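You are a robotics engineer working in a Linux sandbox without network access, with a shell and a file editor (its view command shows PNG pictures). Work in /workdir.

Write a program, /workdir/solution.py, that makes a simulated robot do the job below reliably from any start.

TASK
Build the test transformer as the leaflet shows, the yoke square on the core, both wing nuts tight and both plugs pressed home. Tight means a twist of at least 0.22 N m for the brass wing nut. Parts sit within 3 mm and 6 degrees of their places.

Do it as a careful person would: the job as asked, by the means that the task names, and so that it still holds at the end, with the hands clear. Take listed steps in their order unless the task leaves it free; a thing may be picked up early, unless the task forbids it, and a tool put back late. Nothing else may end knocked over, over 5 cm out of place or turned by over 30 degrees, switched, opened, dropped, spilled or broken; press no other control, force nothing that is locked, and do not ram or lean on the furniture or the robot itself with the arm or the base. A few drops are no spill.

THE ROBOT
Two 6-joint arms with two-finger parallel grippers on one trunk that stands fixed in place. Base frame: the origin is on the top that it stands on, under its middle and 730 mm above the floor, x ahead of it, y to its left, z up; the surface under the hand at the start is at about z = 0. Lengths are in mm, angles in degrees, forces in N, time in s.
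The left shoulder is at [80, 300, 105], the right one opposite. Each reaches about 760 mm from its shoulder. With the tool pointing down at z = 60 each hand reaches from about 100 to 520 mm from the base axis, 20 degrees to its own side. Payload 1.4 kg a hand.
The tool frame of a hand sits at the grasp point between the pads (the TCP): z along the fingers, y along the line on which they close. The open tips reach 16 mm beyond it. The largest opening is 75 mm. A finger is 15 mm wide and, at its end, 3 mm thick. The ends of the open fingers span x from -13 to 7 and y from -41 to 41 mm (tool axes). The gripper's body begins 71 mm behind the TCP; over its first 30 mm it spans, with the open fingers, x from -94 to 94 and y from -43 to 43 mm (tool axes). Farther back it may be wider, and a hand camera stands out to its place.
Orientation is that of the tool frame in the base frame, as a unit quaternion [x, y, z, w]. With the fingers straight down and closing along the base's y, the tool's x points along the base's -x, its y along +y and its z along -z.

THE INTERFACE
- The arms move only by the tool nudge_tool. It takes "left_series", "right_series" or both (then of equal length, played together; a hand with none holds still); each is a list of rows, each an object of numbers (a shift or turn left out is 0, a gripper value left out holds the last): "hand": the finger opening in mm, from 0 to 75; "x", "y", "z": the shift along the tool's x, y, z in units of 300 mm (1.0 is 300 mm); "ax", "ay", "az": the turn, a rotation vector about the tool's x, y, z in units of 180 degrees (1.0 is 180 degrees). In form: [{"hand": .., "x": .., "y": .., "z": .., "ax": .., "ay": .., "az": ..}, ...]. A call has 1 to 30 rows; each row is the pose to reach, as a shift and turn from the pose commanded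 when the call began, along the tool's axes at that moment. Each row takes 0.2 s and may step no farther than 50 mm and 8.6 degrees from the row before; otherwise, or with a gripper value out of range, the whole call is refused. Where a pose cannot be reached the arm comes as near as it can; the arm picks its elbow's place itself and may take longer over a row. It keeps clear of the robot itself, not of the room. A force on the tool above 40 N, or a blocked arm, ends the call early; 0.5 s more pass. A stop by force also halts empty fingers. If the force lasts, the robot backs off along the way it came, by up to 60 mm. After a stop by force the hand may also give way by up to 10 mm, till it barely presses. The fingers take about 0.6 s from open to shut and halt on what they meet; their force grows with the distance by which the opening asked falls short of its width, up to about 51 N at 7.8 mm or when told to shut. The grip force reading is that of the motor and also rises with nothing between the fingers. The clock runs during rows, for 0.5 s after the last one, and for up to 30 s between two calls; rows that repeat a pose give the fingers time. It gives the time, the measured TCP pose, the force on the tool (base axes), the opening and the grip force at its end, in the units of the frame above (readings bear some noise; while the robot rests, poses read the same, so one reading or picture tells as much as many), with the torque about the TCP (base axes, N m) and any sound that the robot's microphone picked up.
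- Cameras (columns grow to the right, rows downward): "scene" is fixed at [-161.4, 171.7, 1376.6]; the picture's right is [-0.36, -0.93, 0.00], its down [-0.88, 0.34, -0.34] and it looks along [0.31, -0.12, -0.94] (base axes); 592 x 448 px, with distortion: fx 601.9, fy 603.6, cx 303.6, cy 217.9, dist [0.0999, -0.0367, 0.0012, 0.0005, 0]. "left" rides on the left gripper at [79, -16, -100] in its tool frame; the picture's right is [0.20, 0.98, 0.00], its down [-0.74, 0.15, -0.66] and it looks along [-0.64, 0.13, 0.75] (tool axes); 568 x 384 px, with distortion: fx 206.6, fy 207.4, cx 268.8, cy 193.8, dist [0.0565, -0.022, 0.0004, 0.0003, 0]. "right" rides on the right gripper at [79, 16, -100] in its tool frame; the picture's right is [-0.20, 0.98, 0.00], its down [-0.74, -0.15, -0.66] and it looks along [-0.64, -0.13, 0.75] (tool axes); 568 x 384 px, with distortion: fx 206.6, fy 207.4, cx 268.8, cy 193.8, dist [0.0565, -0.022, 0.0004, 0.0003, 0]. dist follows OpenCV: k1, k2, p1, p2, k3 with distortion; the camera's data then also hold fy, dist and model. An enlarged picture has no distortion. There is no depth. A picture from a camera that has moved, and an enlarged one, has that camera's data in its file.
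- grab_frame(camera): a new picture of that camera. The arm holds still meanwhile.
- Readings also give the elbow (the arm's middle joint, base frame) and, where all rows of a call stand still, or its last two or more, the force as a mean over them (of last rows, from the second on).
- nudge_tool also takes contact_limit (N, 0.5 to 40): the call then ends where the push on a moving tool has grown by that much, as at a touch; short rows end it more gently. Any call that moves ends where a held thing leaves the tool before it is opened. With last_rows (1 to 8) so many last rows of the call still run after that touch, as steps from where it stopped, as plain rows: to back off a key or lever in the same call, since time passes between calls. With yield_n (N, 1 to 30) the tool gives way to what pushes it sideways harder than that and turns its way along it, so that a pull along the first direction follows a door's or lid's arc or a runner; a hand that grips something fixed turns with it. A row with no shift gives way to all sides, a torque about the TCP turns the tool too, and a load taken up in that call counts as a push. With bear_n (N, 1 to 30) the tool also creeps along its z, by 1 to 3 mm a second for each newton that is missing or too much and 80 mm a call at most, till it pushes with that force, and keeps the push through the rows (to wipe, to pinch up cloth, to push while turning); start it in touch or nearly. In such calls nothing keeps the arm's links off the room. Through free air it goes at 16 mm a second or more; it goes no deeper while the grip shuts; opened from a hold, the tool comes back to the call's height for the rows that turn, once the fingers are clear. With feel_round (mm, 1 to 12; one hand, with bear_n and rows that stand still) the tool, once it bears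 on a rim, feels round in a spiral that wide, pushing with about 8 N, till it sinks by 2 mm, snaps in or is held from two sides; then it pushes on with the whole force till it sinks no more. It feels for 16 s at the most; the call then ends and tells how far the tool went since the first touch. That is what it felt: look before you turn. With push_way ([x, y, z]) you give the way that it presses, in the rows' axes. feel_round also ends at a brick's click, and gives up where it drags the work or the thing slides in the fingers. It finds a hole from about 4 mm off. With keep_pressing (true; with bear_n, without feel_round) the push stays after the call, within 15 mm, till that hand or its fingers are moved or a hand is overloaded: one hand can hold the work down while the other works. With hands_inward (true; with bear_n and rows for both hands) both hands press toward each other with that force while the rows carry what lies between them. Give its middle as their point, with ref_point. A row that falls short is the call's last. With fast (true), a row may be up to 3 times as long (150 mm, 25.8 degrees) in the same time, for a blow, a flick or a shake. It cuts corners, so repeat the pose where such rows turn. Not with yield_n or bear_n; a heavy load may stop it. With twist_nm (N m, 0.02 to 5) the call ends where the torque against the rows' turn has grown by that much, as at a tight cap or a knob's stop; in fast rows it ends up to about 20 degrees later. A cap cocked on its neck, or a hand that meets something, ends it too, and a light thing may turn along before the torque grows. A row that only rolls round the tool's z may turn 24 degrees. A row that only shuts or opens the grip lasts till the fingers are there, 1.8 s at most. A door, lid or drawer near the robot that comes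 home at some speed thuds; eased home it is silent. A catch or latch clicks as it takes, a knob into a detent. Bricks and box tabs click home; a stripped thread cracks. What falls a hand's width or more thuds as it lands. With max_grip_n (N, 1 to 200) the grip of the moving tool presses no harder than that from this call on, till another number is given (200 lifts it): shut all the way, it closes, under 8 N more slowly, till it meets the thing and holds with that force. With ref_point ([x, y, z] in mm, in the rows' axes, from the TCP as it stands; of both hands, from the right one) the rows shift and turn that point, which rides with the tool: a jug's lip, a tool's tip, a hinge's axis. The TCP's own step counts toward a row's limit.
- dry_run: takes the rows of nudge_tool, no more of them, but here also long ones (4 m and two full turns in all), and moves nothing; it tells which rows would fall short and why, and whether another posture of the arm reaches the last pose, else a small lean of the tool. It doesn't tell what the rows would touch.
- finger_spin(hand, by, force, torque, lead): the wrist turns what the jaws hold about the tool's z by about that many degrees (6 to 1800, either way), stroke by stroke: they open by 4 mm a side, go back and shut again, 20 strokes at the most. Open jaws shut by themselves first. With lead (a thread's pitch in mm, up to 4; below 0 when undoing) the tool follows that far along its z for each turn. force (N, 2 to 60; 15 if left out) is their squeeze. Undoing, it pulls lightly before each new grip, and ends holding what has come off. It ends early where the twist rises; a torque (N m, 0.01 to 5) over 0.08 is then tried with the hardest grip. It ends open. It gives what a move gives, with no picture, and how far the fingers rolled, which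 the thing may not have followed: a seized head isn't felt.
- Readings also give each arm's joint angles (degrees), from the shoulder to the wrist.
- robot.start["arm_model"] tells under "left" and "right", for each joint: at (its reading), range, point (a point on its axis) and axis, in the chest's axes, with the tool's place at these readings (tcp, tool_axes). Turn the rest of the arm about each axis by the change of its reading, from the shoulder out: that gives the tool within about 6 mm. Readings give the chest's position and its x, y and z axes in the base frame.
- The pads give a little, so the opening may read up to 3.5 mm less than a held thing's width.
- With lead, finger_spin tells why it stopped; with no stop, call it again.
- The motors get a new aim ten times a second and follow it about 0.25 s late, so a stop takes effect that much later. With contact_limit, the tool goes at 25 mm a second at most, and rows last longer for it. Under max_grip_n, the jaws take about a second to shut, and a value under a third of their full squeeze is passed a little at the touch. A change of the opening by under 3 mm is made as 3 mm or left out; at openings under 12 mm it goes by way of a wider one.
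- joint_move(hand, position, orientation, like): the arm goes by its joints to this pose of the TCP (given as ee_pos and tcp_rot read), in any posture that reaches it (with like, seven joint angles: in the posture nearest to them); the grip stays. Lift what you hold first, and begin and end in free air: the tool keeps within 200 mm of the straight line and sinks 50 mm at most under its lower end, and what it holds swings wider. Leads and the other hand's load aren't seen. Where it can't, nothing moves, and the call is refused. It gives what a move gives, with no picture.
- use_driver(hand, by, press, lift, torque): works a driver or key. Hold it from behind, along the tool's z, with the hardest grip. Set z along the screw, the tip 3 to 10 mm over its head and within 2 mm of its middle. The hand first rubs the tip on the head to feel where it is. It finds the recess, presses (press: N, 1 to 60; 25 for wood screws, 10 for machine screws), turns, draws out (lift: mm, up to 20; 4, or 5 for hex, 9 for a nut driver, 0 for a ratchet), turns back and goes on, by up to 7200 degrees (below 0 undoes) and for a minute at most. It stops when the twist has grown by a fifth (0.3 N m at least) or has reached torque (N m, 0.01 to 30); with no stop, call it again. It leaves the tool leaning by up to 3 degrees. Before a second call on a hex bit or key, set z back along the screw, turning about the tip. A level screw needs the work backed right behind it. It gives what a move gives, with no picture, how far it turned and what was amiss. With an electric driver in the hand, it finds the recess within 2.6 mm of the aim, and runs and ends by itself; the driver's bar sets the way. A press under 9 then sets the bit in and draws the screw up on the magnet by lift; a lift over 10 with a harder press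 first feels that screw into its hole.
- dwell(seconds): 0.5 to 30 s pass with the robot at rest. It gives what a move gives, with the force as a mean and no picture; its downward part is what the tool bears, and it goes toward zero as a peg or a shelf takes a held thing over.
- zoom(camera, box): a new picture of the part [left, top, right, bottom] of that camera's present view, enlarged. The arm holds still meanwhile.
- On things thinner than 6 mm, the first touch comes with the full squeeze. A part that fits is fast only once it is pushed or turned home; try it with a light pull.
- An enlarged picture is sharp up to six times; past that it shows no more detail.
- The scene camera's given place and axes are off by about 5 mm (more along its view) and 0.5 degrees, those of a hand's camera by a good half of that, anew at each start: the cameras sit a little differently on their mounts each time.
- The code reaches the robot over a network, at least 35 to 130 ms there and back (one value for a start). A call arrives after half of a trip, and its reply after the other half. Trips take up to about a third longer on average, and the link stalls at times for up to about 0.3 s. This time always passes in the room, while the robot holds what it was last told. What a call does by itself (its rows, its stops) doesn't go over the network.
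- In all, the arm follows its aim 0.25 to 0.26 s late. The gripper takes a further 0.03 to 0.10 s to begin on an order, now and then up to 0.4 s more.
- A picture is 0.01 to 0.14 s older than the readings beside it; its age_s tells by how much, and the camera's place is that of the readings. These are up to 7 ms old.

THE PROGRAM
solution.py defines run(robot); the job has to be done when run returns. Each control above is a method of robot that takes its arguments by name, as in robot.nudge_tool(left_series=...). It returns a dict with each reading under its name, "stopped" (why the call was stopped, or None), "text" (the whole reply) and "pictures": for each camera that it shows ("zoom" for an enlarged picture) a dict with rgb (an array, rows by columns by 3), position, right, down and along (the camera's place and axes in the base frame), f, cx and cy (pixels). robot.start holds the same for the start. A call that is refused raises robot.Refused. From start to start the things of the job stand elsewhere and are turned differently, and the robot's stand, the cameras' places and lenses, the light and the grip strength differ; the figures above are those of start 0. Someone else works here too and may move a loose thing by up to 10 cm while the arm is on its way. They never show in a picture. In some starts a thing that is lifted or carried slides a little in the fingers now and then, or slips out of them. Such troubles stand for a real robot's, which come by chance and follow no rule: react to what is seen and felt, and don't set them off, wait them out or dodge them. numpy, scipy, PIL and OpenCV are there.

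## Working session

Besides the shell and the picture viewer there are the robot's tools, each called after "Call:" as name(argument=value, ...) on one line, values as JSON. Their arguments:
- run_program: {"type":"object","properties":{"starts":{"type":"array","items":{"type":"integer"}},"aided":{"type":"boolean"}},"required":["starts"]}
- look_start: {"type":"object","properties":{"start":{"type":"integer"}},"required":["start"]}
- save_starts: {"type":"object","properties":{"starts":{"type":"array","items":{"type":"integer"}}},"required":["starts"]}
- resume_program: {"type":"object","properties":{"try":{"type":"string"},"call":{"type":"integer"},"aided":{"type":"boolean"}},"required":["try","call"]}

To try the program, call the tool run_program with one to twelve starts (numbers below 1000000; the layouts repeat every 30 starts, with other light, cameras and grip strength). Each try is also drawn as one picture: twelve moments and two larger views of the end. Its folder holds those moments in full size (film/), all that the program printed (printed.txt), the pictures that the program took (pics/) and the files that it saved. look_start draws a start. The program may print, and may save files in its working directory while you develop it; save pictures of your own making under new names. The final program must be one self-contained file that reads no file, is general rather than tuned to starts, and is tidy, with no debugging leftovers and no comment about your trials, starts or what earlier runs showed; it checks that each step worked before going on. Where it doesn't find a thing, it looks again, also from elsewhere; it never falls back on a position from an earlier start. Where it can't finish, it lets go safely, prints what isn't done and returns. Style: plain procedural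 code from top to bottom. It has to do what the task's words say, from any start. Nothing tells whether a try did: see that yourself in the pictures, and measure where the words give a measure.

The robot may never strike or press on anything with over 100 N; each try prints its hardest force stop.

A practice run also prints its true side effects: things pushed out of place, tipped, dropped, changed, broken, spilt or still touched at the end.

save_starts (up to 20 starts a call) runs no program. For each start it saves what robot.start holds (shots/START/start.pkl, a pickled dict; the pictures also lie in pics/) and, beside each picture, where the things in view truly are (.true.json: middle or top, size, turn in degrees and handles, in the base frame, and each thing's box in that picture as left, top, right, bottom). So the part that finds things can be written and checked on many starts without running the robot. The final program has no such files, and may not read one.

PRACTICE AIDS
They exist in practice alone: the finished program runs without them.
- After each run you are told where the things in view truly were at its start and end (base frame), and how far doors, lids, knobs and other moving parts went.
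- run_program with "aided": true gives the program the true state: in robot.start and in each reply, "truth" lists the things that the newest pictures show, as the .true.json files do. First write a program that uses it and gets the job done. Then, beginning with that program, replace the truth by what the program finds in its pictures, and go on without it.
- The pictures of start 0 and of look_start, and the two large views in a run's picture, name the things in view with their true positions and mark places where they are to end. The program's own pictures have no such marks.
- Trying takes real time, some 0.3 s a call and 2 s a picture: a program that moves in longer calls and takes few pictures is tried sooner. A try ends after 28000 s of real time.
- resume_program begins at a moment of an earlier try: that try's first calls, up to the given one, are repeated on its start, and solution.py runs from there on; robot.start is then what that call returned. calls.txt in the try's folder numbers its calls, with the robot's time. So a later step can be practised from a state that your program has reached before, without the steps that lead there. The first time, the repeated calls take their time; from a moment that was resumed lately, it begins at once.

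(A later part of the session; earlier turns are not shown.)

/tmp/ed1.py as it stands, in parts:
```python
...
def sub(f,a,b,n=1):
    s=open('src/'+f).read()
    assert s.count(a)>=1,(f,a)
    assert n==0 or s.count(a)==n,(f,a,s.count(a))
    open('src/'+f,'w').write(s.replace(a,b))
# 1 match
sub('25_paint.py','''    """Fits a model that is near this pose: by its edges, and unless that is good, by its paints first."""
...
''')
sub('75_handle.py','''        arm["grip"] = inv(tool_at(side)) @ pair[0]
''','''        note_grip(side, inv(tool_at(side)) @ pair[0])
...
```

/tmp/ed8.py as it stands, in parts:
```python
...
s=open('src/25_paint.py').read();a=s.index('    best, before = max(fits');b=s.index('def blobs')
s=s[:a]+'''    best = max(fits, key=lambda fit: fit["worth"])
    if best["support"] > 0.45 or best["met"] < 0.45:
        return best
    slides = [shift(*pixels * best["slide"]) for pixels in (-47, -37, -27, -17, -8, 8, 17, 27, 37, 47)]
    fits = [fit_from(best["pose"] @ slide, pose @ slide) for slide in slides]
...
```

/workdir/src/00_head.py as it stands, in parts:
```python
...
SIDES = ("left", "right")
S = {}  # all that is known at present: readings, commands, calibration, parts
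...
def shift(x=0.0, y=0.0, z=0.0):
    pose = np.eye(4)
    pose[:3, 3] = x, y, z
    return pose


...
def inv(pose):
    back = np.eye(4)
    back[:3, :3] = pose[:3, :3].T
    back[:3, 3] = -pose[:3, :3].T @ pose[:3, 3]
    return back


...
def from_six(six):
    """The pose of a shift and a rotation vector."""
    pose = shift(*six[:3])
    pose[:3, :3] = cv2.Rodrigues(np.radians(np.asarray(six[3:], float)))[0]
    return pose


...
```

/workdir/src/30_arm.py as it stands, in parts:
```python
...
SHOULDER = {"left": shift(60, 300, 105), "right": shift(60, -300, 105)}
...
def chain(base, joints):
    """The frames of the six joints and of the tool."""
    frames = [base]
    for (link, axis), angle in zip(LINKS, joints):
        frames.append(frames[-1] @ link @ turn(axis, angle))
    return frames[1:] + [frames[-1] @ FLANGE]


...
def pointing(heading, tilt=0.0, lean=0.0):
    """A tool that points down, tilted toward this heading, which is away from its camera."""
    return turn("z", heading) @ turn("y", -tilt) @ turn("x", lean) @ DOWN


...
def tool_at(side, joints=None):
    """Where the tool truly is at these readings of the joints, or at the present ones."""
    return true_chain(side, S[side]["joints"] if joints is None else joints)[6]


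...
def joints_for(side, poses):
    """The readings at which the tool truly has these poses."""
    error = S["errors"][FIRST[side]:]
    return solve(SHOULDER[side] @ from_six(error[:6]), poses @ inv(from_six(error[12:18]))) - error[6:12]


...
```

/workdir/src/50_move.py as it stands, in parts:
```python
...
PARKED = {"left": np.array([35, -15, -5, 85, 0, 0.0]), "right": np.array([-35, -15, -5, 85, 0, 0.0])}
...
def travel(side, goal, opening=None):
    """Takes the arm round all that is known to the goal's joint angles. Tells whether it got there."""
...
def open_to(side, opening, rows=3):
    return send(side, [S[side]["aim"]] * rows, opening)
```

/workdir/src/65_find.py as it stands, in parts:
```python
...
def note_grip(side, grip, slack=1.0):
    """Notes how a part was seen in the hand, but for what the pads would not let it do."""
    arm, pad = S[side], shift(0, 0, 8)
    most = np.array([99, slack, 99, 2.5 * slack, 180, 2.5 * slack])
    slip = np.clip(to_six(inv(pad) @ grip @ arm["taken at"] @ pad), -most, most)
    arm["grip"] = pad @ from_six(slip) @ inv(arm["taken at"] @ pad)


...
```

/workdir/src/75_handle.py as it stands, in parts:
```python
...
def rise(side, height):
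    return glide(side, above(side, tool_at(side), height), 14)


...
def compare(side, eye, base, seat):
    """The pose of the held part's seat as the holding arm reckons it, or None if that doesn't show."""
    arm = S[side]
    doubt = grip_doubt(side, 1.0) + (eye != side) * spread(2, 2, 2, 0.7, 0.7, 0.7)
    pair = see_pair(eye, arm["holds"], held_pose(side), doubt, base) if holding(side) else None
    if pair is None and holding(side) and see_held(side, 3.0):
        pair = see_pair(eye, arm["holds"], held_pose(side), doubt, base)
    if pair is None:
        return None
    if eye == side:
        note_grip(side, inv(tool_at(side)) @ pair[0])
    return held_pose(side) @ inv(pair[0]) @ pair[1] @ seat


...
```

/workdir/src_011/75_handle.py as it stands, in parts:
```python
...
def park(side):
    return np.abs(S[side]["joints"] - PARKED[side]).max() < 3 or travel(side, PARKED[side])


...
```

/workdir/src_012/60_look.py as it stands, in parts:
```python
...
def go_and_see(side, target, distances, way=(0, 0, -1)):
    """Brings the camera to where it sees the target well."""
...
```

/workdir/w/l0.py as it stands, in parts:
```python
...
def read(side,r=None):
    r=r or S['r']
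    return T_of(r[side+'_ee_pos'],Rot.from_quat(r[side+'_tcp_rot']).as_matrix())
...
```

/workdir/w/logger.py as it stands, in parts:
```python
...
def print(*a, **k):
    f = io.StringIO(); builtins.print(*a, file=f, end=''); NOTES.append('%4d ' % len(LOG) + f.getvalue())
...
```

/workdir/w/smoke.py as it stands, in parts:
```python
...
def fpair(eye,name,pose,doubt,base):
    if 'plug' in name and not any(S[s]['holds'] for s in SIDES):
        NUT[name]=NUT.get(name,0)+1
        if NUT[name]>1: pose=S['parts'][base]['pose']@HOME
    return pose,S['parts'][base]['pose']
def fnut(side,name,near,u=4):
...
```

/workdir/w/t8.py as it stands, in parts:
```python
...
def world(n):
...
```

```bash
cd /workdir; cat > /tmp/ed9.py <<'E'
exec(open('/tmp/ed1.py').read().split('# 1 match')[0])
sub('75_handle.py','''    if eye == side:
        note_grip(side, inv(tool_at(side)) @ pair[0])
''','''    note_grip(side, inv(tool_at(side)) @ pair[0])
''')
E
python3 /tmp/ed9.py; ./mk.sh w/full.py; cp -r src src_013; cd w; timeout 200 python3 smoke.py 3; cat > v5.py <<'E'
# the real send/play/travel against a perfect fake robot
from t8 import *
import types
world(3);S['headroom']=95
class R:
    Refused=RuntimeError
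    cmd={s:chain(SHOULDER[s],PARKED[s])[6] for s in SIDES}
    def nudge_tool(s,**k):
        for side in SIDES:
            if side+'_series' in k:
                r=k[side+'_series'][-1];s.cmd[side]=s.cmd[side]@from_six([r[a]*f for a,f in zip(('x','y','z','ax','ay','az'),(300,)*3+(180,)*3)])
        o=dict(time=0,stopped=None,text='')
        for side in SIDES: o.update({side+'_ee_pos':s.cmd[side][:3,3],side+'_tcp_rot':Rotation.from_matrix(s.cmd[side][:3,:3]).as_quat(),side+'_grip_width':40,side+'_ft_force':[0,0,0],side+'_moment':[0,0,0]})
        return o
S['robot']=R()
print(go_and_see('left',(300,100,10),(250,)),S['left']['joints'],open_to('left',30),rise('left',20),park('left'))
print(travel('left',joints_for('left',shift(230,-380,110)@pointing(-60,30))),S['left']['joints'],S['right']['joints'])
E
python3 v5.py
```

```text
unused: []
twice: ['fit_part', 'run', 'logged']
2282 solution.py
3 88s sim 1517  |yoke: l 20>20, HIT wrist@thread_on -5, WENT WRONG place yoke, HIT wrist@glide -7, l 20>20, HIT wrist@thread_on -3, WENT WRONG place yoke, HIT wrist@glide -8, l 45>45, WENT WRONG place yoke, l 20>20, HIT wrist@thread_on -5 FAILED
True [-22.48  20.5   -7.31  85.57 -16.11 -61.51] None None True
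False [ 35.17 -15.29  -4.73  84.76   0.22   0.2 ] [-35. -15.  -5.  85.   0.  -0.]
```

```bash
cd /workdir/w; sed -i "s/^    return pose,S\['parts'\]\[base\]\['pose'\]/    return pose,shift(0,0,min(pose[2,3]-120,0)*(name=='yoke'))@S['parts'][base]['pose']/" smoke.py; timeout 200 python3 smoke.py 3
```

```text
3 28s sim 392 
```

Call:
run_program(starts=[1,3,4,6,7,9,10,11,12,13,15,16])

```text
start 1: the program ran to its end; ended at 1148 s after 623 calls; force stops 1, the hardest at 40 N; side effects: core nut1 is still touched; picture: runs/013_start1/film.png
truly, at the start (base frame, mm): fibre spacer middle [259.0, 191.0, 14.0], turned -54.0 degrees; red coil middle [381.0, 199.0, 35.0], turned -147.0 degrees; fibre spacer middle [270.0, -175.0, 14.0], turned -90.0 degrees; blue coil middle [371.0, -230.0, 35.0], turned 93.0 degrees; insulating plate middle [280.0, 335.0, 25.0], turned -90.0 degrees; iron yoke middle [380.0, 335.0, 23.0], turned -86.0 degrees; clamp bar middle [455.0, 270.0, 26.0], turned -90.0 degrees; brass wing nut middle [279.0, -284.0, 18.0], turned 114.0 degrees; brass wing nut middle [299.0, -340.0, 18.0], turned -102.0 degrees; bridging plug middle [411.0, -315.0, 17.0], turned -169.0 degrees; lamp plug middle [386.0, -443.0, 16.0], turned -72.0 degrees; black measuring lead middle [461.0, 472.0, 2.0]; yellow measuring lead middle [462.0, -472.0, 2.0]; transformer leaflet middle [645.0, 228.0, 133.0], turned -90.0 degrees; red measuring lead middle [461.0, 525.0, 2.0]; blue measuring lead middle [461.0, -525.0, 2.0]
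truly, at the end (base frame, mm): fibre spacer middle [345.0, 43.0, 58.0], turned -90.0 degrees; red coil middle [338.0, 42.0, 87.0], turned -90.0 degrees; fibre spacer middle [346.0, -42.0, 58.0], turned 0.0 degrees; blue coil middle [338.0, -42.0, 87.0], turned -90.0 degrees; insulating plate middle [345.0, 0.0, 115.0], turned -90.0 degrees; iron yoke middle [344.0, -1.0, 133.0], turned 90.0 degrees; clamp bar middle [344.0, 1.0, 150.0], turned 90.0 degrees; brass wing nut middle [345.0, 90.0, 164.0], turned 125.0 degrees; brass wing nut middle [262.0, -387.0, 64.0], turned 145.0 degrees; bridging plug middle [310.0, 43.0, 117.0], turned 90.0 degrees; lamp plug middle [310.0, -42.0, 121.0], turned 90.0 degrees; yellow measuring lead middle [462.0, -472.0, 2.0]; blue measuring lead middle [461.0, -525.0, 2.0]; yellow test plug middle [592.0, -458.0, 7.0], turned -90.0 degrees; yellow test plug middle [592.0, -486.0, 7.0], turned -90.0 degrees; black measuring lead middle [461.0, 472.0, 2.0]
solution.py:469: RuntimeWarning: Mean of empty slice.
  return total / weight - 0.6 * spill, seen[:, ~rim].mean(1)
  ret = um.true_divide(
settle Cap()
   0 PLUGS FIRST
 107  229.7 WENT WRONG pick red coil
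 107  229.7 FELL red coil [269.73 196.73 107.73]
 236  473.8 WENT WRONG place bar
 284  563.6 PUSH bridging plug [ 26.   -45.03   0.  ]
 338 HEARD heard: snap
 413  758.3 WENT WRONG pick lamp plug
 417  772.3 WENT WRONG pick lamp plug
 465 HEARD heard: snap
 483  862.9 WENT WRONG pick left nut
 528  929.7 WENT WRONG place left nut
 621 CAPPED
 621 SNAP end t 1145.1

start 3: the program ran to its end; ended at 1140 s after 623 calls; force stops 0; side effects: core link is still touched; picture: runs/013_start3/film.png
truly, at the start (base frame, mm): fibre spacer middle [210.0, 119.0, 14.0], turned 158.0 degrees; red coil middle [327.0, 168.0, 35.0], turned -136.0 degrees; fibre spacer middle [220.0, -225.0, 14.0], turned -90.0 degrees; blue coil middle [360.0, -239.0, 35.0], turned -4.0 degrees; insulating plate middle [230.0, 285.0, 25.0], turned -90.0 degrees; iron yoke middle [330.0, 285.0, 23.0], turned -86.0 degrees; clamp bar middle [405.0, 220.0, 26.0], turned -90.0 degrees; brass wing nut middle [220.0, -390.0, 20.0], turned -60.0 degrees; bridging plug middle [220.0, -292.0, 17.0], turned 121.0 degrees; lamp plug middle [329.0, -496.0, 15.0], turned -104.0 degrees; black measuring lead middle [411.0, 422.0, 2.0]; red measuring lead middle [411.0, 475.0, 2.0]; transformer leaflet middle [595.0, 178.0, 133.0], turned -90.0 degrees; washing basket middle [593.0, -190.0, 60.0], turned -90.0 degrees; blue antistatic t-shirt middle [585.0, -167.0, 49.0], its own corners (two of the hem, then the upper outer ends) [[493.0, -176.0, 10.0], [595.0, -148.0, 7.0], [504.0, -296.0, 17.0], [517.0, -108.0, 6.0]], the middle of its top edge [693.0, -199.0, 10.0], 12% lying open; red test plug middle [542.0, 461.0, 7.0], turned -90.0 degrees
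truly, at the end (base frame, mm): fibre spacer middle [295.0, -7.0, 58.0], turned 90.0 degrees; red coil middle [287.0, -8.0, 87.0], turned -90.0 degrees; fibre spacer middle [295.0, -91.0, 58.0], turned 0.0 degrees; blue coil middle [287.0, -92.0, 87.0], turned -90.0 degrees; insulating plate middle [295.0, -49.0, 115.0], turned 90.0 degrees; iron yoke middle [294.0, -49.0, 133.0], turned 90.0 degrees; clamp bar middle [294.0, -50.0, 150.0], turned -90.0 degrees; brass wing nut middle [422.0, -244.0, 17.0], turned 117.0 degrees; brass wing nut middle [295.0, 40.0, 164.0], turned 9.0 degrees; bridging plug middle [232.0, -260.0, 17.0], turned -150.0 degrees; lamp plug middle [329.0, -496.0, 15.0], turned -104.0 degrees; transformer stand middle [295.0, -50.0, 89.0], turned -90.0 degrees; transformer kit board middle [315.0, -50.0, 13.0], turned -90.0 degrees; black measuring lead middle [411.0, 422.0, 2.0]; red measuring lead middle [411.0, 475.0, 2.0]; yellow measuring lead middle [412.0, -522.0, 2.0]
settle Cap()
 558  988.3 WENT WRONG pick right nut
 562  998.6 WENT WRONG pick right nut
 566 1010.0 WENT WRONG pick right nut
 570 1021.1 WENT WRONG pick right nut
 575 1037.6 WENT WRONG pick right nut
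 579 1047.1 WENT WRONG pick right nut
 587 1064.6 WENT WRONG pick right nut
 595 1082.3 WENT WRONG pick right nut
 599 1091.9 WENT WRONG pick right nut
 605 1105.7 WENT WRONG pick right nut
 609 1115.2 WENT WRONG pick right nut
 609 GAVE UP right nut
 621 CAPPED
 621 SNAP end t 1137.8

start 4: the program ran to its end; ended at 998 s after 623 calls; force stops 3, the hardest at 40 N; side effects: none; picture: runs/013_start4/film.png
truly, at the start (base frame, mm): fibre spacer middle [266.0, 191.0, 14.0], turned 8.0 degrees; red coil middle [378.0, 217.0, 35.0], turned -141.0 degrees; fibre spacer middle [291.0, -291.0, 14.0], turned -7.0 degrees; blue coil middle [287.0, -179.0, 35.0], turned 114.0 degrees; insulating plate middle [280.0, 335.0, 25.0], turned -90.0 degrees; iron yoke middle [380.0, 335.0, 23.0], turned -86.0 degrees; clamp bar middle [455.0, 270.0, 26.0], turned -90.0 degrees; brass wing nut middle [428.0, -201.0, 18.0], turned 83.0 degrees; brass wing nut middle [429.0, -302.0, 18.0], turned -90.0 degrees; bridging plug middle [369.0, -231.0, 17.0], turned 93.0 degrees; lamp plug middle [448.0, -95.0, 17.0], turned 62.0 degrees; black measuring lead middle [461.0, 472.0, 2.0]; yellow measuring lead middle [462.0, -472.0, 2.0]; transformer leaflet middle [645.0, 228.0, 133.0], turned -90.0 degrees; red measuring lead middle [461.0, 525.0, 2.0]; blue measuring lead middle [461.0, -525.0, 2.0]
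truly, at the end (base frame, mm): red coil middle [338.0, 42.0, 87.0], turned -90.0 degrees; blue coil middle [338.0, -42.0, 87.0], turned -90.0 degrees; insulating plate middle [345.0, 0.0, 115.0], turned -90.0 degrees; iron yoke middle [344.0, -2.0, 133.0], turned 90.0 degrees; clamp bar middle [346.0, 1.0, 150.0], turned -90.0 degrees; brass wing nut middle [261.0, -204.0, 17.0], turned 78.0 degrees; brass wing nut middle [429.0, -299.0, 17.0], turned -90.0 degrees; bridging plug middle [310.0, 42.0, 117.0], turned 90.0 degrees; lamp plug middle [310.0, -42.0, 121.0], turned 90.0 degrees; transformer stand middle [345.0, 0.0, 89.0], turned -90.0 degrees; transformer kit board middle [365.0, 0.0, 13.0], turned -90.0 degrees; yellow measuring lead middle [462.0, -472.0, 2.0]; blue measuring lead middle [461.0, -525.0, 2.0]; blue antistatic t-shirt middle [635.0, -117.0, 49.0], its own corners (two of the hem, then the upper outer ends) [[543.0, -126.0, 10.0], [645.0, -98.0, 7.0], [554.0, -246.0, 17.0], [567.0, -58.0, 6.0]], the middle of its top edge [743.0, -149.0, 10.0], 12% lying open; washing basket middle [643.0, -140.0, 60.0], turned -90.0 degrees; yellow test plug middle [592.0, -458.0, 7.0], turned -90.0 degrees
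settle Cap()
 412  649.0 PUSH lamp plug [ -0. -52.   0.]
 424  674.4 PUSH lamp plug [-27.71 -16.     0.  ]
 437  704.3 PUSH lamp plug [-30.91  -8.28   0.  ]
 519 HEARD heard: snap
 545  861.6 WENT WRONG place left nut
 554  879.8 WENT WRONG pick left nut
 562  896.8 WENT WRONG pick left nut
 571  912.5 WENT WRONG pick left nut
 581  927.5 WENT WRONG pick left nut
 591  942.7 WENT WRONG pick left nut
 601  959.8 WENT WRONG place left nut
 618  982.2 WENT WRONG pick left nut
 621 CAPPED
 621 SNAP end t 995.3

start 6: the program ran to its end; ended at 1060 s after 624 calls; force stops 1, the hardest at 40 N; side effects: none; picture: runs/013_start6/film.png
truly, at the start (base frame, mm): fibre spacer middle [270.0, 125.0, 14.0], turned -90.0 degrees; red coil middle [384.0, 150.0, 35.0], turned 174.0 degrees; fibre spacer middle [270.0, -225.0, 14.0], turned -90.0 degrees; blue coil middle [367.0, -266.0, 35.0], turned -6.0 degrees; insulating plate middle [280.0, 285.0, 25.0], turned -90.0 degrees; iron yoke middle [380.0, 285.0, 23.0], turned -86.0 degrees; clamp bar middle [455.0, 220.0, 26.0], turned -90.0 degrees; brass wing nut middle [401.0, -190.0, 18.0], turned -165.0 degrees; brass wing nut middle [331.0, -348.0, 18.0], turned 103.0 degrees; bridging plug middle [413.0, -400.0, 17.0], turned -117.0 degrees; lamp plug middle [472.0, -369.0, 17.0], turned 14.0 degrees; black measuring lead middle [461.0, 422.0, 2.0]; red measuring lead middle [461.0, 475.0, 2.0]; black test plug middle [592.0, 408.0, 7.0], turned -90.0 degrees; yellow measuring lead middle [462.0, -522.0, 2.0]; transformer stand middle [345.0, -50.0, 89.0], turned -90.0 degrees
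truly, at the end (base frame, mm): fibre spacer middle [345.0, -8.0, 58.0], turned 180.0 degrees; red coil middle [338.0, -8.0, 87.0], turned -90.0 degrees; fibre spacer middle [345.0, -92.0, 58.0], turned 0.0 degrees; blue coil middle [337.0, -92.0, 87.0], turned -89.0 degrees; insulating plate middle [345.0, -50.0, 115.0], turned 90.0 degrees; iron yoke middle [343.0, -51.0, 133.0], turned -91.0 degrees; clamp bar middle [344.0, -49.0, 150.0], turned -90.0 degrees; brass wing nut middle [345.0, 40.0, 164.0], turned 128.0 degrees; brass wing nut middle [345.0, -140.0, 164.0], turned 99.0 degrees; bridging plug middle [310.0, -8.0, 117.0], turned -90.0 degrees; lamp plug middle [310.0, -93.0, 122.0], turned 91.0 degrees; transformer stand middle [345.0, -50.0, 89.0], turned -90.0 degrees; transformer kit board middle [365.0, -50.0, 13.0], turned -90.0 degrees; black measuring lead middle [461.0, 422.0, 2.0]; red measuring lead middle [461.0, 475.0, 2.0]; blue antistatic t-shirt middle [635.0, -167.0, 49.0], its own corners (two of the hem, then the upper outer ends) [[543.0, -176.0, 10.0], [645.0, -148.0, 7.0], [554.0, -296.0, 17.0], [567.0, -108.0, 6.0]], the middle of its top edge [743.0, -199.0, 10.0], 12% lying open
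settle Cap()
 156  271.3 WENT WRONG pick yoke
 283  510.2 WENT WRONG pick right nut
 423 HEARD heard: snap
 491  858.3 WENT WRONG place lamp plug
 518  915.5 WENT WRONG pick lamp plug
 547  947.9 WENT WRONG place lamp plug
 618 HEARD heard: snap
 621 CAPPED
 621 SNAP end t 1057.7

start 7: the program ran to its end; ended at 1112 s after 623 calls; force stops 0; side effects: none; picture: runs/013_start7/film.png
truly, at the start (base frame, mm): fibre spacer middle [220.0, 275.0, 14.0], turned -90.0 degrees; red coil middle [328.0, 317.0, 35.0], turned 1.0 degrees; fibre spacer middle [220.0, -75.0, 14.0], turned -90.0 degrees; blue coil middle [360.0, -79.0, 35.0], turned 93.0 degrees; insulating plate middle [230.0, 435.0, 25.0], turned -90.0 degrees; iron yoke middle [330.0, 435.0, 23.0], turned -86.0 degrees; clamp bar middle [405.0, 370.0, 26.0], turned -90.0 degrees; brass wing nut middle [229.0, -152.0, 18.0], turned -142.0 degrees; brass wing nut middle [246.0, -238.0, 18.0], turned 153.0 degrees; bridging plug middle [340.0, -187.0, 31.0], turned -77.0 degrees; lamp plug middle [365.0, -298.0, 17.0], turned -90.0 degrees; yellow measuring lead middle [412.0, -372.0, 2.0]; blue measuring lead middle [411.0, -425.0, 2.0]; transformer leaflet middle [595.0, 328.0, 133.0], turned -90.0 degrees; yellow test plug middle [542.0, -358.0, 7.0], turned -90.0 degrees; yellow test plug middle [542.0, -386.0, 7.0], turned -90.0 degrees
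truly, at the end (base frame, mm): red coil middle [288.0, 142.0, 87.0], turned -90.0 degrees; blue coil middle [288.0, 58.0, 87.0], turned -90.0 degrees; insulating plate middle [295.0, 100.0, 115.0], turned 90.0 degrees; iron yoke middle [295.0, 100.0, 133.0], turned -90.0 degrees; clamp bar middle [295.0, 100.0, 150.0], turned 90.0 degrees; brass wing nut middle [143.0, -355.0, 10.0], turned -72.0 degrees; brass wing nut middle [295.0, 190.0, 164.0], turned -143.0 degrees; bridging plug middle [260.0, 143.0, 117.0], turned -90.0 degrees; lamp plug middle [260.0, 58.0, 121.0], turned 90.0 degrees; blue measuring lead middle [411.0, -425.0, 2.0]; yellow measuring lead middle [412.0, -372.0, 2.0]; black measuring lead middle [411.0, 572.0, 2.0]; red measuring lead middle [411.0, 625.0, 2.0]; yellow test plug middle [542.0, -386.0, 7.0], turned -90.0 degrees; blue test plug middle [542.0, -411.0, 7.0], turned -90.0 degrees; yellow test plug middle [542.0, -358.0, 7.0], turned -90.0 degrees
settle Cap()
   0 PLUGS FIRST
 193  367.3 WENT WRONG place yoke
 193  367.3 FELL yoke [388.9  279.3  133.91]
 253  463.0 WENT WRONG pick bridging plug
 334 HEARD heard: snap
 392 HEARD heard: snap
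 409  669.2 WENT WRONG pick left nut
 427  702.2 WENT WRONG pick left nut
 446  743.1 WENT WRONG pick left nut
 463 HEARD heard: thud
 490  836.6 WENT WRONG place left nut
 499  854.0 WENT WRONG pick left nut
 621 CAPPED
 621 SNAP end t 1107.4

start 9: the program ran to its end; ended at 1027 s after 557 calls; force stops 2, the hardest at 41 N; side effects: none; picture: runs/013_start9/film.png
truly, at the start (base frame, mm): fibre spacer middle [270.0, 175.0, 14.0], turned -90.0 degrees; red coil middle [382.0, 172.0, 35.0], turned -145.0 degrees; fibre spacer middle [325.0, -166.0, 14.0], turned 67.0 degrees; blue coil middle [415.0, -217.0, 35.0], turned 15.0 degrees; insulating plate middle [280.0, 335.0, 25.0], turned -90.0 degrees; iron yoke middle [380.0, 335.0, 23.0], turned -86.0 degrees; clamp bar middle [455.0, 270.0, 26.0], turned -90.0 degrees; brass wing nut middle [270.0, -270.0, 20.0], turned -120.0 degrees; brass wing nut middle [408.0, -304.0, 18.0], turned 63.0 degrees; bridging plug middle [323.0, -344.0, 17.0], turned -83.0 degrees; lamp plug middle [361.0, -435.0, 17.0], turned -28.0 degrees; black measuring lead middle [461.0, 472.0, 2.0]; yellow measuring lead middle [462.0, -472.0, 2.0]; transformer leaflet middle [645.0, 228.0, 133.0], turned -90.0 degrees; red measuring lead middle [461.0, 525.0, 2.0]; blue measuring lead middle [461.0, -525.0, 2.0]
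truly, at the end (base frame, mm): red coil middle [337.0, 42.0, 87.0], turned -90.0 degrees; blue coil middle [337.0, -41.0, 87.0], turned -90.0 degrees; insulating plate middle [345.0, 0.0, 115.0], turned -90.0 degrees; iron yoke middle [344.0, 0.0, 133.0], turned -90.0 degrees; clamp bar middle [344.0, 1.0, 150.0], turned -90.0 degrees; brass wing nut middle [345.0, 90.0, 164.0], turned 116.0 degrees; brass wing nut middle [345.0, -90.0, 164.0], turned 100.0 degrees; bridging plug middle [309.0, 42.0, 117.0], turned 90.0 degrees; lamp plug middle [309.0, -42.0, 121.0], turned 90.0 degrees; yellow measuring lead middle [462.0, -472.0, 2.0]; black measuring lead middle [461.0, 472.0, 2.0]; blue measuring lead middle [461.0, -525.0, 2.0]; red measuring lead middle [461.0, 525.0, 2.0]; yellow test plug middle [592.0, -458.0, 7.0], turned -90.0 degrees; yellow test plug middle [592.0, -486.0, 7.0], turned -90.0 degrees; blue test plug middle [592.0, -511.0, 7.0], turned -90.0 degrees
settle [0.  0.1 0.  0.  0.  0. ] [0.  0.1 0.1 0.  0.  0. ]
   0 PLUGS FIRST
  95  191.8 WENT WRONG place red coil
 263  509.4 WENT WRONG pick bridging plug
 283 HEARD heard: snap
 364 HEARD heard: snap
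 405  685.3 WENT WRONG place left nut
 554 The transformer is built.
 554 SNAP end t 1024.3

start 10: the program ran to its end; ended at 1045 s after 623 calls; force stops 2, the hardest at 41 N; side effects: none; picture: runs/013_start10/film.png
truly, at the start (base frame, mm): fibre spacer middle [262.0, 267.0, 14.0], turned -179.0 degrees; red coil middle [357.0, 280.0, 35.0], turned -86.0 degrees; fibre spacer middle [270.0, -75.0, 14.0], turned -90.0 degrees; blue coil middle [357.0, -92.0, 35.0], turned -110.0 degrees; insulating plate middle [280.0, 435.0, 25.0], turned -90.0 degrees; iron yoke middle [380.0, 435.0, 23.0], turned -86.0 degrees; clamp bar middle [455.0, 370.0, 26.0], turned -90.0 degrees; brass wing nut middle [268.0, -240.0, 18.0], turned 140.0 degrees; brass wing nut middle [328.0, -162.0, 18.0], turned -20.0 degrees; bridging plug middle [329.0, -215.0, 17.0], turned -133.0 degrees; lamp plug middle [467.0, -160.0, 17.0], turned 123.0 degrees; yellow measuring lead middle [462.0, -372.0, 2.0]; blue measuring lead middle [461.0, -425.0, 2.0]; transformer stand middle [345.0, 100.0, 89.0], turned -90.0 degrees; yellow test plug middle [592.0, -358.0, 7.0], turned -90.0 degrees; transformer kit board middle [365.0, 100.0, 13.0], turned -90.0 degrees
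truly, at the end (base frame, mm): red coil middle [338.0, 142.0, 87.0], turned -90.0 degrees; fibre spacer middle [346.0, 58.0, 58.0], turned -91.0 degrees; blue coil middle [337.0, 58.0, 87.0], turned -89.0 degrees; insulating plate middle [345.0, 100.0, 115.0], turned 90.0 degrees; iron yoke middle [344.0, 99.0, 133.0], turned 90.0 degrees; clamp bar middle [344.0, 99.0, 150.0], turned 90.0 degrees; brass wing nut middle [345.0, 10.0, 166.0], turned -135.0 degrees; brass wing nut middle [345.0, 190.0, 165.0], turned 119.0 degrees; bridging plug middle [310.0, 142.0, 117.0], turned 90.0 degrees; lamp plug middle [309.0, 57.0, 121.0], turned 91.0 degrees; transformer stand middle [345.0, 100.0, 89.0], turned -90.0 degrees; transformer kit board middle [365.0, 100.0, 13.0], turned -90.0 degrees; blue antistatic t-shirt middle [635.0, -17.0, 49.0], its own corners (two of the hem, then the upper outer ends) [[543.0, -26.0, 10.0], [645.0, 2.0, 7.0], [554.0, -146.0, 17.0], [567.0, 42.0, 6.0]], the middle of its top edge [743.0, -49.0, 10.0], 12% lying open; washing basket middle [643.0, -40.0, 60.0], turned -90.0 degrees; black measuring lead middle [461.0, 572.0, 2.0]; red measuring lead middle [461.0, 625.0, 2.0]
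settle Cap()
   0 PLUGS FIRST
 266 HEARD heard: snap
 365 HEARD heard: snap
 383  585.6 WENT WRONG pick left nut
 390  601.1 WENT WRONG pick left nut
 390  601.1 FELL left nut [ 321.99 -159.75   40.73]
 405  630.1 WENT WRONG pick left nut
 430  662.8 WENT WRONG place left nut
 442  690.2 WENT WRONG pick left nut
 466  716.3 WENT WRONG place left nut
 551  901.9 WENT WRONG pick right nut
 561  918.9 WENT WRONG place right nut
 621 CAPPED
 621 SNAP end t 1042.5

start 11: the program ran to its end; ended at 1139 s after 624 calls; force stops 1, the hardest at 40 N; side effects: none; picture: runs/013_start11/film.png
truly, at the start (base frame, mm): fibre spacer middle [220.0, 75.0, 14.0], turned -90.0 degrees; red coil middle [321.0, 86.0, 35.0], turned -144.0 degrees; fibre spacer middle [220.0, -275.0, 14.0], turned -90.0 degrees; blue coil middle [371.0, -281.0, 35.0], turned 40.0 degrees; insulating plate middle [230.0, 235.0, 25.0], turned -90.0 degrees; iron yoke middle [330.0, 235.0, 23.0], turned -86.0 degrees; clamp bar middle [405.0, 170.0, 26.0], turned -90.0 degrees; brass wing nut middle [283.0, -227.0, 18.0], turned 178.0 degrees; brass wing nut middle [267.0, -441.0, 18.0], turned -25.0 degrees; lamp plug middle [318.0, -512.0, 17.0], turned -86.0 degrees; black measuring lead middle [411.0, 372.0, 2.0]; red measuring lead middle [411.0, 425.0, 2.0]; black test plug middle [542.0, 358.0, 7.0], turned -90.0 degrees; black test plug middle [542.0, 386.0, 7.0], turned -90.0 degrees; blue antistatic t-shirt middle [585.0, -217.0, 49.0], its own corners (two of the hem, then the upper outer ends) [[493.0, -226.0, 10.0], [595.0, -198.0, 7.0], [504.0, -346.0, 17.0], [517.0, -158.0, 6.0]], the middle of its top edge [693.0, -249.0, 10.0], 12% lying open; washing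 basket middle [593.0, -240.0, 60.0], turned -90.0 degrees
truly, at the end (base frame, mm): red coil middle [288.0, -59.0, 87.0], turned -90.0 degrees; blue coil middle [287.0, -142.0, 87.0], turned -89.0 degrees; insulating plate middle [295.0, -100.0, 115.0], turned -90.0 degrees; iron yoke middle [293.0, -99.0, 133.0], turned -90.0 degrees; clamp bar middle [295.0, -100.0, 150.0], turned -90.0 degrees; brass wing nut middle [295.0, -190.0, 165.0], turned -159.0 degrees; brass wing nut middle [276.0, -459.0, 17.0], turned -15.0 degrees; bridging plug middle [260.0, -58.0, 117.0], turned 90.0 degrees; lamp plug middle [259.0, -143.0, 121.0], turned 91.0 degrees; transformer stand middle [295.0, -100.0, 89.0], turned -90.0 degrees; transformer kit board middle [315.0, -100.0, 13.0], turned -90.0 degrees; red measuring lead middle [411.0, 425.0, 2.0]; black measuring lead middle [411.0, 372.0, 2.0]; blue antistatic t-shirt middle [585.0, -217.0, 49.0], its own corners (two of the hem, then the upper outer ends) [[493.0, -226.0, 10.0], [595.0, -198.0, 7.0], [504.0, -346.0, 17.0], [517.0, -158.0, 6.0]], the middle of its top edge [693.0, -249.0, 10.0], 12% lying open; washing basket middle [593.0, -240.0, 60.0], turned -90.0 degrees; red test plug middle [542.0, 439.0, 7.0], turned -90.0 degrees
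settle Cap()
 488  843.5 WENT WRONG pick left nut
 498  859.8 WENT WRONG pick left nut
 508  874.7 WENT WRONG pick left nut
 518  890.4 WENT WRONG pick left nut
 528  904.2 WENT WRONG pick left nut
 528 GAVE UP left nut
 531  914.2 PUSH right nut [ -0. -77.   0.]
 546  942.6 WENT WRONG pick right nut
 556  961.9 WENT WRONG pick right nut
 571  990.1 WENT WRONG pick right nut
 571  990.1 WENT WRONG pick right nut
 574 1003.7 WENT WRONG pick right nut
 622 CAPPED
 622 SNAP end t 1135.8

start 12: the program ran to its end; ended at 1035 s after 623 calls; force stops 1, the hardest at 40 N; side effects: none; picture: runs/013_start12/film.png
truly, at the start (base frame, mm): fibre spacer middle [258.0, 99.0, 14.0], turned -169.0 degrees; red coil middle [380.0, 124.0, 35.0], turned -65.0 degrees; fibre spacer middle [277.0, -313.0, 14.0], turned -113.0 degrees; blue coil middle [391.0, -323.0, 35.0], turned -92.0 degrees; insulating plate middle [280.0, 235.0, 25.0], turned -90.0 degrees; iron yoke middle [380.0, 235.0, 23.0], turned -86.0 degrees; clamp bar middle [455.0, 170.0, 26.0], turned -90.0 degrees; brass wing nut middle [429.0, -437.0, 18.0], turned -47.0 degrees; brass wing nut middle [270.0, -440.0, 20.0], turned -60.0 degrees; bridging plug middle [323.0, -380.0, 17.0], turned -66.0 degrees; lamp plug middle [423.0, -556.0, 12.0], turned -41.0 degrees; black measuring lead middle [461.0, 372.0, 2.0]; red measuring lead middle [461.0, 425.0, 2.0]; transformer stand middle [345.0, -100.0, 89.0], turned -90.0 degrees; black test plug middle [592.0, 358.0, 7.0], turned -90.0 degrees; transformer kit board middle [365.0, -100.0, 13.0], turned -90.0 degrees
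truly, at the end (base frame, mm): fibre spacer middle [354.0, -56.0, 58.0], turned 86.0 degrees; red coil middle [347.0, -56.0, 87.0], turned -94.0 degrees; blue coil middle [341.0, -140.0, 87.0], turned -94.0 degrees; insulating plate middle [351.0, -98.0, 115.0], turned -94.0 degrees; iron yoke middle [351.0, -98.0, 133.0], turned -94.0 degrees; clamp bar middle [351.0, -97.0, 150.0], turned -94.0 degrees; brass wing nut middle [357.0, -8.0, 164.0], turned 74.0 degrees; brass wing nut middle [251.0, -502.0, 17.0], turned -77.0 degrees; bridging plug middle [319.0, -54.0, 123.0], turned 86.0 degrees; lamp plug middle [313.0, -138.0, 121.0], turned 86.0 degrees; transformer stand middle [351.0, -98.0, 89.0], turned -94.0 degrees; transformer kit board middle [365.0, -100.0, 13.0], turned -90.0 degrees; blue antistatic t-shirt middle [635.0, -217.0, 49.0], its own corners (two of the hem, then the upper outer ends) [[543.0, -226.0, 10.0], [645.0, -198.0, 7.0], [554.0, -346.0, 17.0], [567.0, -158.0, 6.0]], the middle of its top edge [743.0, -249.0, 10.0], 12% lying open; washing basket middle [643.0, -240.0, 60.0], turned -90.0 degrees; red measuring lead middle [461.0, 425.0, 2.0]; black measuring lead middle [461.0, 372.0, 2.0]
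settle Cap()
 357  549.4 WENT WRONG pick left nut
 548  878.4 WENT WRONG place left nut
 559  899.0 WENT WRONG pick left nut
 569  913.6 WENT WRONG pick left nut
 579  928.9 WENT WRONG pick left nut
 583  943.5 WENT WRONG pick left nut
 587  956.2 WENT WRONG pick left nut
 591  968.3 WENT WRONG pick left nut
 595  980.9 WENT WRONG pick left nut
 599  993.5 WENT WRONG pick left nut
 603 1006.2 WENT WRONG pick left nut
 603 GAVE UP left nut
 621 CAPPED
 621 SNAP end t 1033.1

start 13: the program ran to its end; ended at 1127 s after 623 calls; force stops 0; side effects: core nut0 is still touched; picture: runs/013_start13/film.png
truly, at the start (base frame, mm): fibre spacer middle [291.0, 240.0, 14.0], turned -180.0 degrees; red coil middle [328.0, 149.0, 35.0], turned -91.0 degrees; fibre spacer middle [249.0, -190.0, 14.0], turned -54.0 degrees; blue coil middle [346.0, -211.0, 35.0], turned -31.0 degrees; insulating plate middle [230.0, 335.0, 25.0], turned -90.0 degrees; iron yoke middle [308.0, 337.0, 23.0], turned 121.0 degrees; clamp bar middle [405.0, 270.0, 26.0], turned -90.0 degrees; brass wing nut middle [209.0, -67.0, 18.0], turned -85.0 degrees; brass wing nut middle [362.0, -336.0, 18.0], turned -161.0 degrees; bridging plug middle [233.0, -327.0, 17.0], turned 3.0 degrees; lamp plug middle [416.0, -351.0, 17.0], turned 123.0 degrees; transformer leaflet middle [595.0, 228.0, 133.0], turned -90.0 degrees; black measuring lead middle [411.0, 472.0, 2.0]; yellow measuring lead middle [412.0, -472.0, 2.0]; yellow test plug middle [542.0, -458.0, 7.0], turned -90.0 degrees; red measuring lead middle [411.0, 525.0, 2.0]
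truly, at the end (base frame, mm): fibre spacer middle [295.0, 43.0, 58.0], turned 90.0 degrees; red coil middle [287.0, 42.0, 87.0], turned -90.0 degrees; blue coil middle [287.0, -42.0, 87.0], turned -90.0 degrees; insulating plate middle [295.0, 0.0, 115.0], turned -90.0 degrees; iron yoke middle [294.0, 0.0, 133.0], turned 90.0 degrees; clamp bar middle [294.0, 0.0, 150.0], turned -90.0 degrees; brass wing nut middle [295.0, 90.0, 164.0], turned -52.0 degrees; brass wing nut middle [358.0, -324.0, 17.0], turned -168.0 degrees; bridging plug middle [233.0, -327.0, 17.0], turned 3.0 degrees; lamp plug middle [416.0, -351.0, 17.0], turned 123.0 degrees; transformer stand middle [295.0, 0.0, 89.0], turned -90.0 degrees; transformer kit board middle [315.0, 0.0, 13.0], turned -90.0 degrees; yellow measuring lead middle [412.0, -472.0, 2.0]; blue measuring lead middle [411.0, -525.0, 2.0]; transformer leaflet middle [595.0, 228.0, 133.0], turned -90.0 degrees; blue antistatic t-shirt middle [585.0, -117.0, 49.0], its own corners (two of the hem, then the upper outer ends) [[493.0, -126.0, 10.0], [595.0, -98.0, 7.0], [504.0, -246.0, 17.0], [517.0, -58.0, 6.0]], the middle of its top edge [693.0, -149.0, 10.0], 12% lying open
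settle Cap()
  94  169.0 WENT WRONG pick red coil
 260  429.5 WENT WRONG place bar
 352  573.4 WENT WRONG place bar
 469  754.2 WENT WRONG pick left nut
 477  771.6 WENT WRONG pick left nut
 486  783.3 WENT WRONG pick left nut
 492  801.0 WENT WRONG pick left nut
 496  814.6 WENT WRONG pick left nut
 500  827.6 WENT WRONG pick left nut
 540  928.6 PUSH left nut [-19.93 -74.38   0.  ]
 621 CAPPED
 621 SNAP end t 1124.6

start 15: the program ran to its end; ended at 1075 s after 623 calls; force stops 0; side effects: none; picture: runs/013_start15/film.png
truly, at the start (base frame, mm): fibre spacer middle [221.0, 261.0, 14.0], turned -134.0 degrees; red coil middle [346.0, 271.0, 35.0], turned 9.0 degrees; fibre spacer middle [211.0, -159.0, 14.0], turned 74.0 degrees; blue coil middle [377.0, -161.0, 35.0], turned 16.0 degrees; insulating plate middle [230.0, 385.0, 25.0], turned -90.0 degrees; iron yoke middle [330.0, 385.0, 23.0], turned -86.0 degrees; clamp bar middle [405.0, 320.0, 26.0], turned -90.0 degrees; brass wing nut middle [236.0, -293.0, 18.0], turned 64.0 degrees; brass wing nut middle [365.0, -257.0, 18.0], turned -42.0 degrees; bridging plug middle [361.0, -75.0, 17.0], turned 4.0 degrees; lamp plug middle [328.0, -372.0, 17.0], turned 25.0 degrees; yellow measuring lead middle [412.0, -422.0, 2.0]; transformer leaflet middle [595.0, 278.0, 133.0], turned -90.0 degrees; blue measuring lead middle [411.0, -475.0, 2.0]; blue test plug middle [542.0, -461.0, 7.0], turned -90.0 degrees; black measuring lead middle [411.0, 522.0, 2.0]
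truly, at the end (base frame, mm): red coil middle [263.0, 121.0, 87.0], turned -117.0 degrees; blue coil middle [225.0, 47.0, 87.0], turned -117.0 degrees; insulating plate middle [251.0, 80.0, 115.0], turned 63.0 degrees; iron yoke middle [250.0, 81.0, 133.0], turned 63.0 degrees; clamp bar middle [250.0, 81.0, 150.0], turned -117.0 degrees; brass wing nut middle [229.0, -159.0, 20.0], turned 91.0 degrees; brass wing nut middle [291.0, 160.0, 164.0], turned 159.0 degrees; bridging plug middle [360.0, -75.0, 17.0], turned 5.0 degrees; lamp plug middle [328.0, -372.0, 17.0], turned 25.0 degrees; transformer kit board middle [315.0, 50.0, 13.0], turned -90.0 degrees; transformer stand middle [250.0, 80.0, 89.0], turned -117.0 degrees; yellow measuring lead middle [412.0, -422.0, 2.0]; blue measuring lead middle [411.0, -475.0, 2.0]; blue antistatic t-shirt middle [585.0, -67.0, 49.0], its own corners (two of the hem, then the upper outer ends) [[493.0, -76.0, 10.0], [595.0, -48.0, 7.0], [504.0, -196.0, 17.0], [517.0, -8.0, 6.0]], the middle of its top edge [693.0, -99.0, 10.0], 12% lying open; washing basket middle [593.0, -90.0, 60.0], turned -90.0 degrees; yellow test plug middle [542.0, -436.0, 7.0], turned -90.0 degrees
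settle Cap()
  67  125.4 WENT WRONG pick right spacer
 317  553.0 WENT WRONG place bar
 352  618.5 WENT WRONG pick left nut
 449  819.7 WENT WRONG place right nut
 465  849.1 WENT WRONG place right nut
 482  877.1 WENT WRONG place right nut
 491  894.9 WENT WRONG pick right nut
 514  920.8 WENT WRONG place right nut
 546  963.6 WENT WRONG place right nut
 580 1014.1 WENT WRONG place right nut
 612 1056.5 WENT WRONG place right nut
 621 CAPPED
 621 SNAP end t 1072.5

start 16: the program ran to its end; ended at 837 s after 426 calls; force stops 0; side effects: none; picture: runs/013_start16/film.png
truly, at the start (base frame, mm): fibre spacer middle [270.0, 225.0, 14.0], turned -90.0 degrees; red coil middle [380.0, 207.0, 35.0], turned 106.0 degrees; fibre spacer middle [257.0, -152.0, 14.0], turned -41.0 degrees; blue coil middle [489.0, -325.0, 35.0], turned 121.0 degrees; insulating plate middle [280.0, 385.0, 25.0], turned -90.0 degrees; iron yoke middle [376.0, 350.0, 23.0], turned 134.0 degrees; clamp bar middle [455.0, 320.0, 26.0], turned -90.0 degrees; brass wing nut middle [283.0, -296.0, 18.0], turned -20.0 degrees; brass wing nut middle [347.0, -211.0, 18.0], turned 37.0 degrees; bridging plug middle [326.0, -281.0, 17.0], turned 158.0 degrees; lamp plug middle [492.0, -88.0, 17.0], turned 63.0 degrees; yellow measuring lead middle [462.0, -422.0, 2.0]; blue measuring lead middle [461.0, -475.0, 2.0]; transformer leaflet middle [645.0, 278.0, 133.0], turned -90.0 degrees; yellow test plug middle [592.0, -408.0, 7.0], turned -90.0 degrees; black measuring lead middle [461.0, 522.0, 2.0]
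truly, at the end (base frame, mm): red coil middle [338.0, 93.0, 87.0], turned -90.0 degrees; blue coil middle [337.0, 9.0, 87.0], turned -90.0 degrees; insulating plate middle [344.0, 51.0, 115.0], turned 90.0 degrees; iron yoke middle [345.0, 51.0, 133.0], turned 90.0 degrees; clamp bar middle [344.0, 51.0, 150.0], turned 90.0 degrees; brass wing nut middle [281.0, -295.0, 17.0], turned -20.0 degrees; brass wing nut middle [345.0, -212.0, 17.0], turned 37.0 degrees; bridging plug middle [164.0, -443.0, 7.0], turned 125.0 degrees; lamp plug middle [492.0, -88.0, 17.0], turned 63.0 degrees; yellow measuring lead middle [462.0, -422.0, 2.0]; blue measuring lead middle [461.0, -475.0, 2.0]; black measuring lead middle [461.0, 522.0, 2.0]; red measuring lead middle [461.0, 575.0, 2.0]; yellow test plug middle [592.0, -408.0, 7.0], turned -90.0 degrees; yellow test plug middle [592.0, -436.0, 7.0], turned -90.0 degrees; blue test plug middle [592.0, -461.0, 7.0], turned -90.0 degrees
settle [ 0.    0.1  -0.1  -0.13  0.04  0.08] [ 0.1   0.2  -0.1  -0.02  0.01  0.11]
   0 PLUGS FIRST
 108 HEARD heard: thud
 108  240.4 WENT WRONG place red coil
 108  240.4 FELL red coil [359.41 223.35  89.86]
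 129  311.7 WENT WRONG pick red coil
 284  634.4 PUSH bridging plug [-54.45  54.45   0.  ]
 393  804.3 WENT WRONG place bridging plug
 400 GAVE UP bridging plug
 406 GAVE UP lamp plug
 412 GAVE UP left nut
 415 GAVE UP right nut
 423 The transformer is built.
 423 SNAP end t 833.4
 425 HEARD heard: thud
```

```bash
cd /workdir/runs; ls | tail -12; for s in 1 3 4 6 7 9 10 11 12 13 15 16; do echo == $s; grep -E "DONE" 013_start$s/notes.txt | awk '{printf "%s:%s%s ",$2,substr($4,1,3),substr($5,1,1)}'; echo; done; grep -h -A14 "PLAN .* nut" 013_start11/notes.txt | cut -c1-140 | head -70
```

```text
013_start1
013_start10
013_start11
013_start12
013_start13
013_start15
013_start16
013_start3
013_start4
013_start6
013_start7
013_start9
== 1
121.0:lefs 152.8:rigs 286.3:redc 368.8:bluc 406.2:pla 454.8:yok 543.5:bar 750.9:brip 858.1:lamp 1100.2:lefn 
== 3
113.4:lefs 143.2:rigs 175.1:redc 218.2:bluc 253.4:pla 291.6:yok 651.3:bar 946.0:lefn 1115.2:rign 
== 4
114.7:lefs 144.8:rigs 176.7:redc 256.6:bluc 286.9:pla 325.1:yok 453.5:bar 633.0:brip 844.5:lamp 
== 6
134.6:lefs 164.6:rigs 200.0:redc 234.7:bluc 267.2:pla 303.0:yok 338.8:bar 503.0:lefn 669.6:rign 780.1:brip 
== 7
114.5:lefs 153.5:rigs 230.9:redc 316.3:bluc 349.1:pla 406.2:yok 455.9:bar 591.2:brip 665.0:lamp 1015.1:lefn 
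== 9
113.7:lefs 145.2:rigs 282.0:redc 370.1:bluc 399.7:pla 427.0:yok 457.1:bar 578.5:brip 657.7:lamp 864.7:lefn 1020.6:rign 
== 10
113.3:lefs 146.5:rigs 199.0:redc 231.4:bluc 265.0:pla 302.8:yok 358.5:bar 468.3:brip 581.6:lamp 895.7:lefn 
== 11
118.5:lefs 157.4:rigs 247.9:redc 331.3:bluc 365.6:pla 394.9:yok 433.8:bar 589.3:brip 706.4:lamp 904.2:lefn 
== 12
114.0:lefs 143.6:rigs 177.2:redc 226.2:bluc 255.4:pla 284.7:yok 321.6:bar 406.2:brip 535.3:lamp 1006.2:lefn 
== 13
115.3:lefs 149.8:rigs 194.5:redc 238.5:bluc 273.7:pla 305.2:yok 746.7:bar 
== 15
115.6:lefs 199.2:rigs 296.4:redc 339.8:bluc 395.9:pla 434.1:yok 608.5:bar 798.2:lefn 
== 16
117.5:lefs 149.1:rigs 434.0:redc 510.7:bluc 547.4:pla 576.5:yok 617.2:bar 819.3:brip 823.4:lamp 823.4:lefn 823.4:rign 
 398  706.4 PLAN left nut right False tilt 23 > 55 width 11 to [ 203.51 -488.7    16.29]
 400  711.1 search left nut met 0.81 like 0.89 seen 1.00 n 118
 402  714.2 see left nut met 0.89 like 0.91 seen 0.90 n 189
 403    at part [ -0.21 -11.75  -5.48   2.74   0.54  -1.06] 5.1
 404    closed left nut 0.0 of 11
 408  721.2 search left nut met 0.81 like 0.89 seen 1.00 n 113
 408  721.2 WENT WRONG pick left nut
 408 SNAP plan left nut t 721.2
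 408    sits? left nut [ -27.83 -425.13 -143.11   40.51  -87.69   68.68]
 408  721.2 PLAN left nut right False tilt 24 > 55 width 11 to [ 203.51 -488.7    16.29]
 410  724.9 search left nut met 0.80 like 0.88 seen 1.00 n 128
 412  728.8 see left nut met 0.80 like 0.90 seen 0.91 n 190
 413    at part [  1.15 -11.08  -6.02   2.61   1.    -1.06] 4.9
 414    closed left nut 0.0 of 11
 418  735.8 search left nut met 0.83 like 0.89 seen 1.00 n 111
 418  735.8 WENT WRONG pick left nut
 418 SNAP plan left nut t 735.8
 418    sits? left nut [ -27.88 -425.8  -143.09   85.85   42.84  -67.57]
 418  735.8 PLAN left nut right False tilt 50 > 64 width 11 to [ 203.51 -488.7    15.74]
 420  739.3 search left nut met 0.89 like 0.92 seen 1.00 n 136
 422  743.7 see left nut met 0.78 like 0.93 seen 1.00 n 210
 423    at part [ 2.72 -8.21 -5.88  1.15  1.28 -1.92] 1.8
 424    closed left nut 0.0 of 11
 428  750.9 search left nut met 0.89 like 0.91 seen 1.00 n 106
 428  750.9 WENT WRONG pick left nut
 428 SNAP plan left nut t 750.9
 428    sits? left nut [ -28.38 -427.   -141.77   81.39   47.31  -61.71]
 428  750.9 PLAN left nut right False tilt 25 > 55 width 11 to [ 203.51 -488.7    16.29]
 430  755.3 search left nut met 0.72 like 0.88 seen 1.00 n 127
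 432  758.6 see left nut met 0.83 like 0.89 seen 0.95 n 197
 433    at part [ 3.12 -7.85 -5.68  1.75  1.04 -0.79] 3.8
 434    closed left nut 0.0 of 11
 438  765.7 search left nut met 0.73 like 0.89 seen 1.00 n 109
 438  765.7 WENT WRONG pick left nut
 438 SNAP plan left nut t 765.7
 438    sits? left nut [ -29.06 -426.86 -142.81   78.75   52.27  -57.13]
 438  765.7 PLAN left nut right False tilt 49 > 64 width 11 to [ 203.51 -488.7    15.74]
 440  769.8 search left nut met 0.91 like 0.91 seen 1.00 n 127
 442  773.8 see left nut met 0.82 like 0.93 seen 1.00 n 207
 443    at part [ 5.23 -5.83 -5.74  0.68  2.17 -1.37] -0.3
 444    closed left nut 0.0 of 11
 448  780.9 search left nut met 0.85 like 0.91 seen 1.00 n 98
 448  780.9 WENT WRONG pick left nut
 448 SNAP plan left nut t 780.9
 448    sits? left nut [ -24.36 -432.99 -140.88   86.84   44.12  -66.33]
 448  780.9 PLAN left nut right False tilt 24 > 55 width 11 to [ 203.51 -488.7    16.29]
 450  786.5 search left nut met 0.79 like 0.87 seen 1.00 n 124
 452  789.7 see left nut met 0.83 like 0.89 seen 0.93 n 198
 453    at part [ 0.98 -9.72 -5.4   2.05  0.78 -0.79] 4.5
 454    closed left nut 0.0 of 11
 458  796.7 search left nut met 0.80 like 0.92 seen 1.00 n 99
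 458  796.7 WENT WRONG pick left nut
 458 SNAP plan left nut t 796.7
 458    sits? left nut [ -22.75 -433.78 -142.86   86.88   44.02  -67.11]
 458  796.7 PLAN left nut right False tilt 49 > 64 width 11 to [ 203.51 -488.7    15.74]
 460  801.0 search left nut met 0.92 like 0.91 seen 1.00 n 130
 462  805.0 see left nut met 0.79 like 0.93 seen 1.00 n 218
 463    at part [ 3.05 -7.85 -6.29  1.18  1.2  -1.5 ] 1.8
 464    closed left nut 0.0 of 11
 468  812.5 search left nut met 0.95 like 0.92 seen 1.00 n 96
 468  812.5 WENT WRONG pick left nut
 468 SNAP plan left nut t 812.5
 468    sits? left nut [ -22.69 -434.93 -141.06   83.94   45.27  -64.27]
 468  812.5 PLAN left nut right False tilt 25 > 55 width 11 to [ 203.51 -488.7    16.29]
 470  817.6 search left nut met 0.72 like 0.86 seen 1.00 n 125
 472  820.3 see left nut met 0.83 like 0.91 seen 0.94 n 193
 473    at part [ 1.74 -7.86 -5.31  1.98  0.45 -0.96] 4.1
 474    closed left nut 0.0 of 11
 478  827.2 search left nut met 0.83 like 0.88 seen 1.00 n 110
 478  827.2 WENT WRONG pick left nut
```

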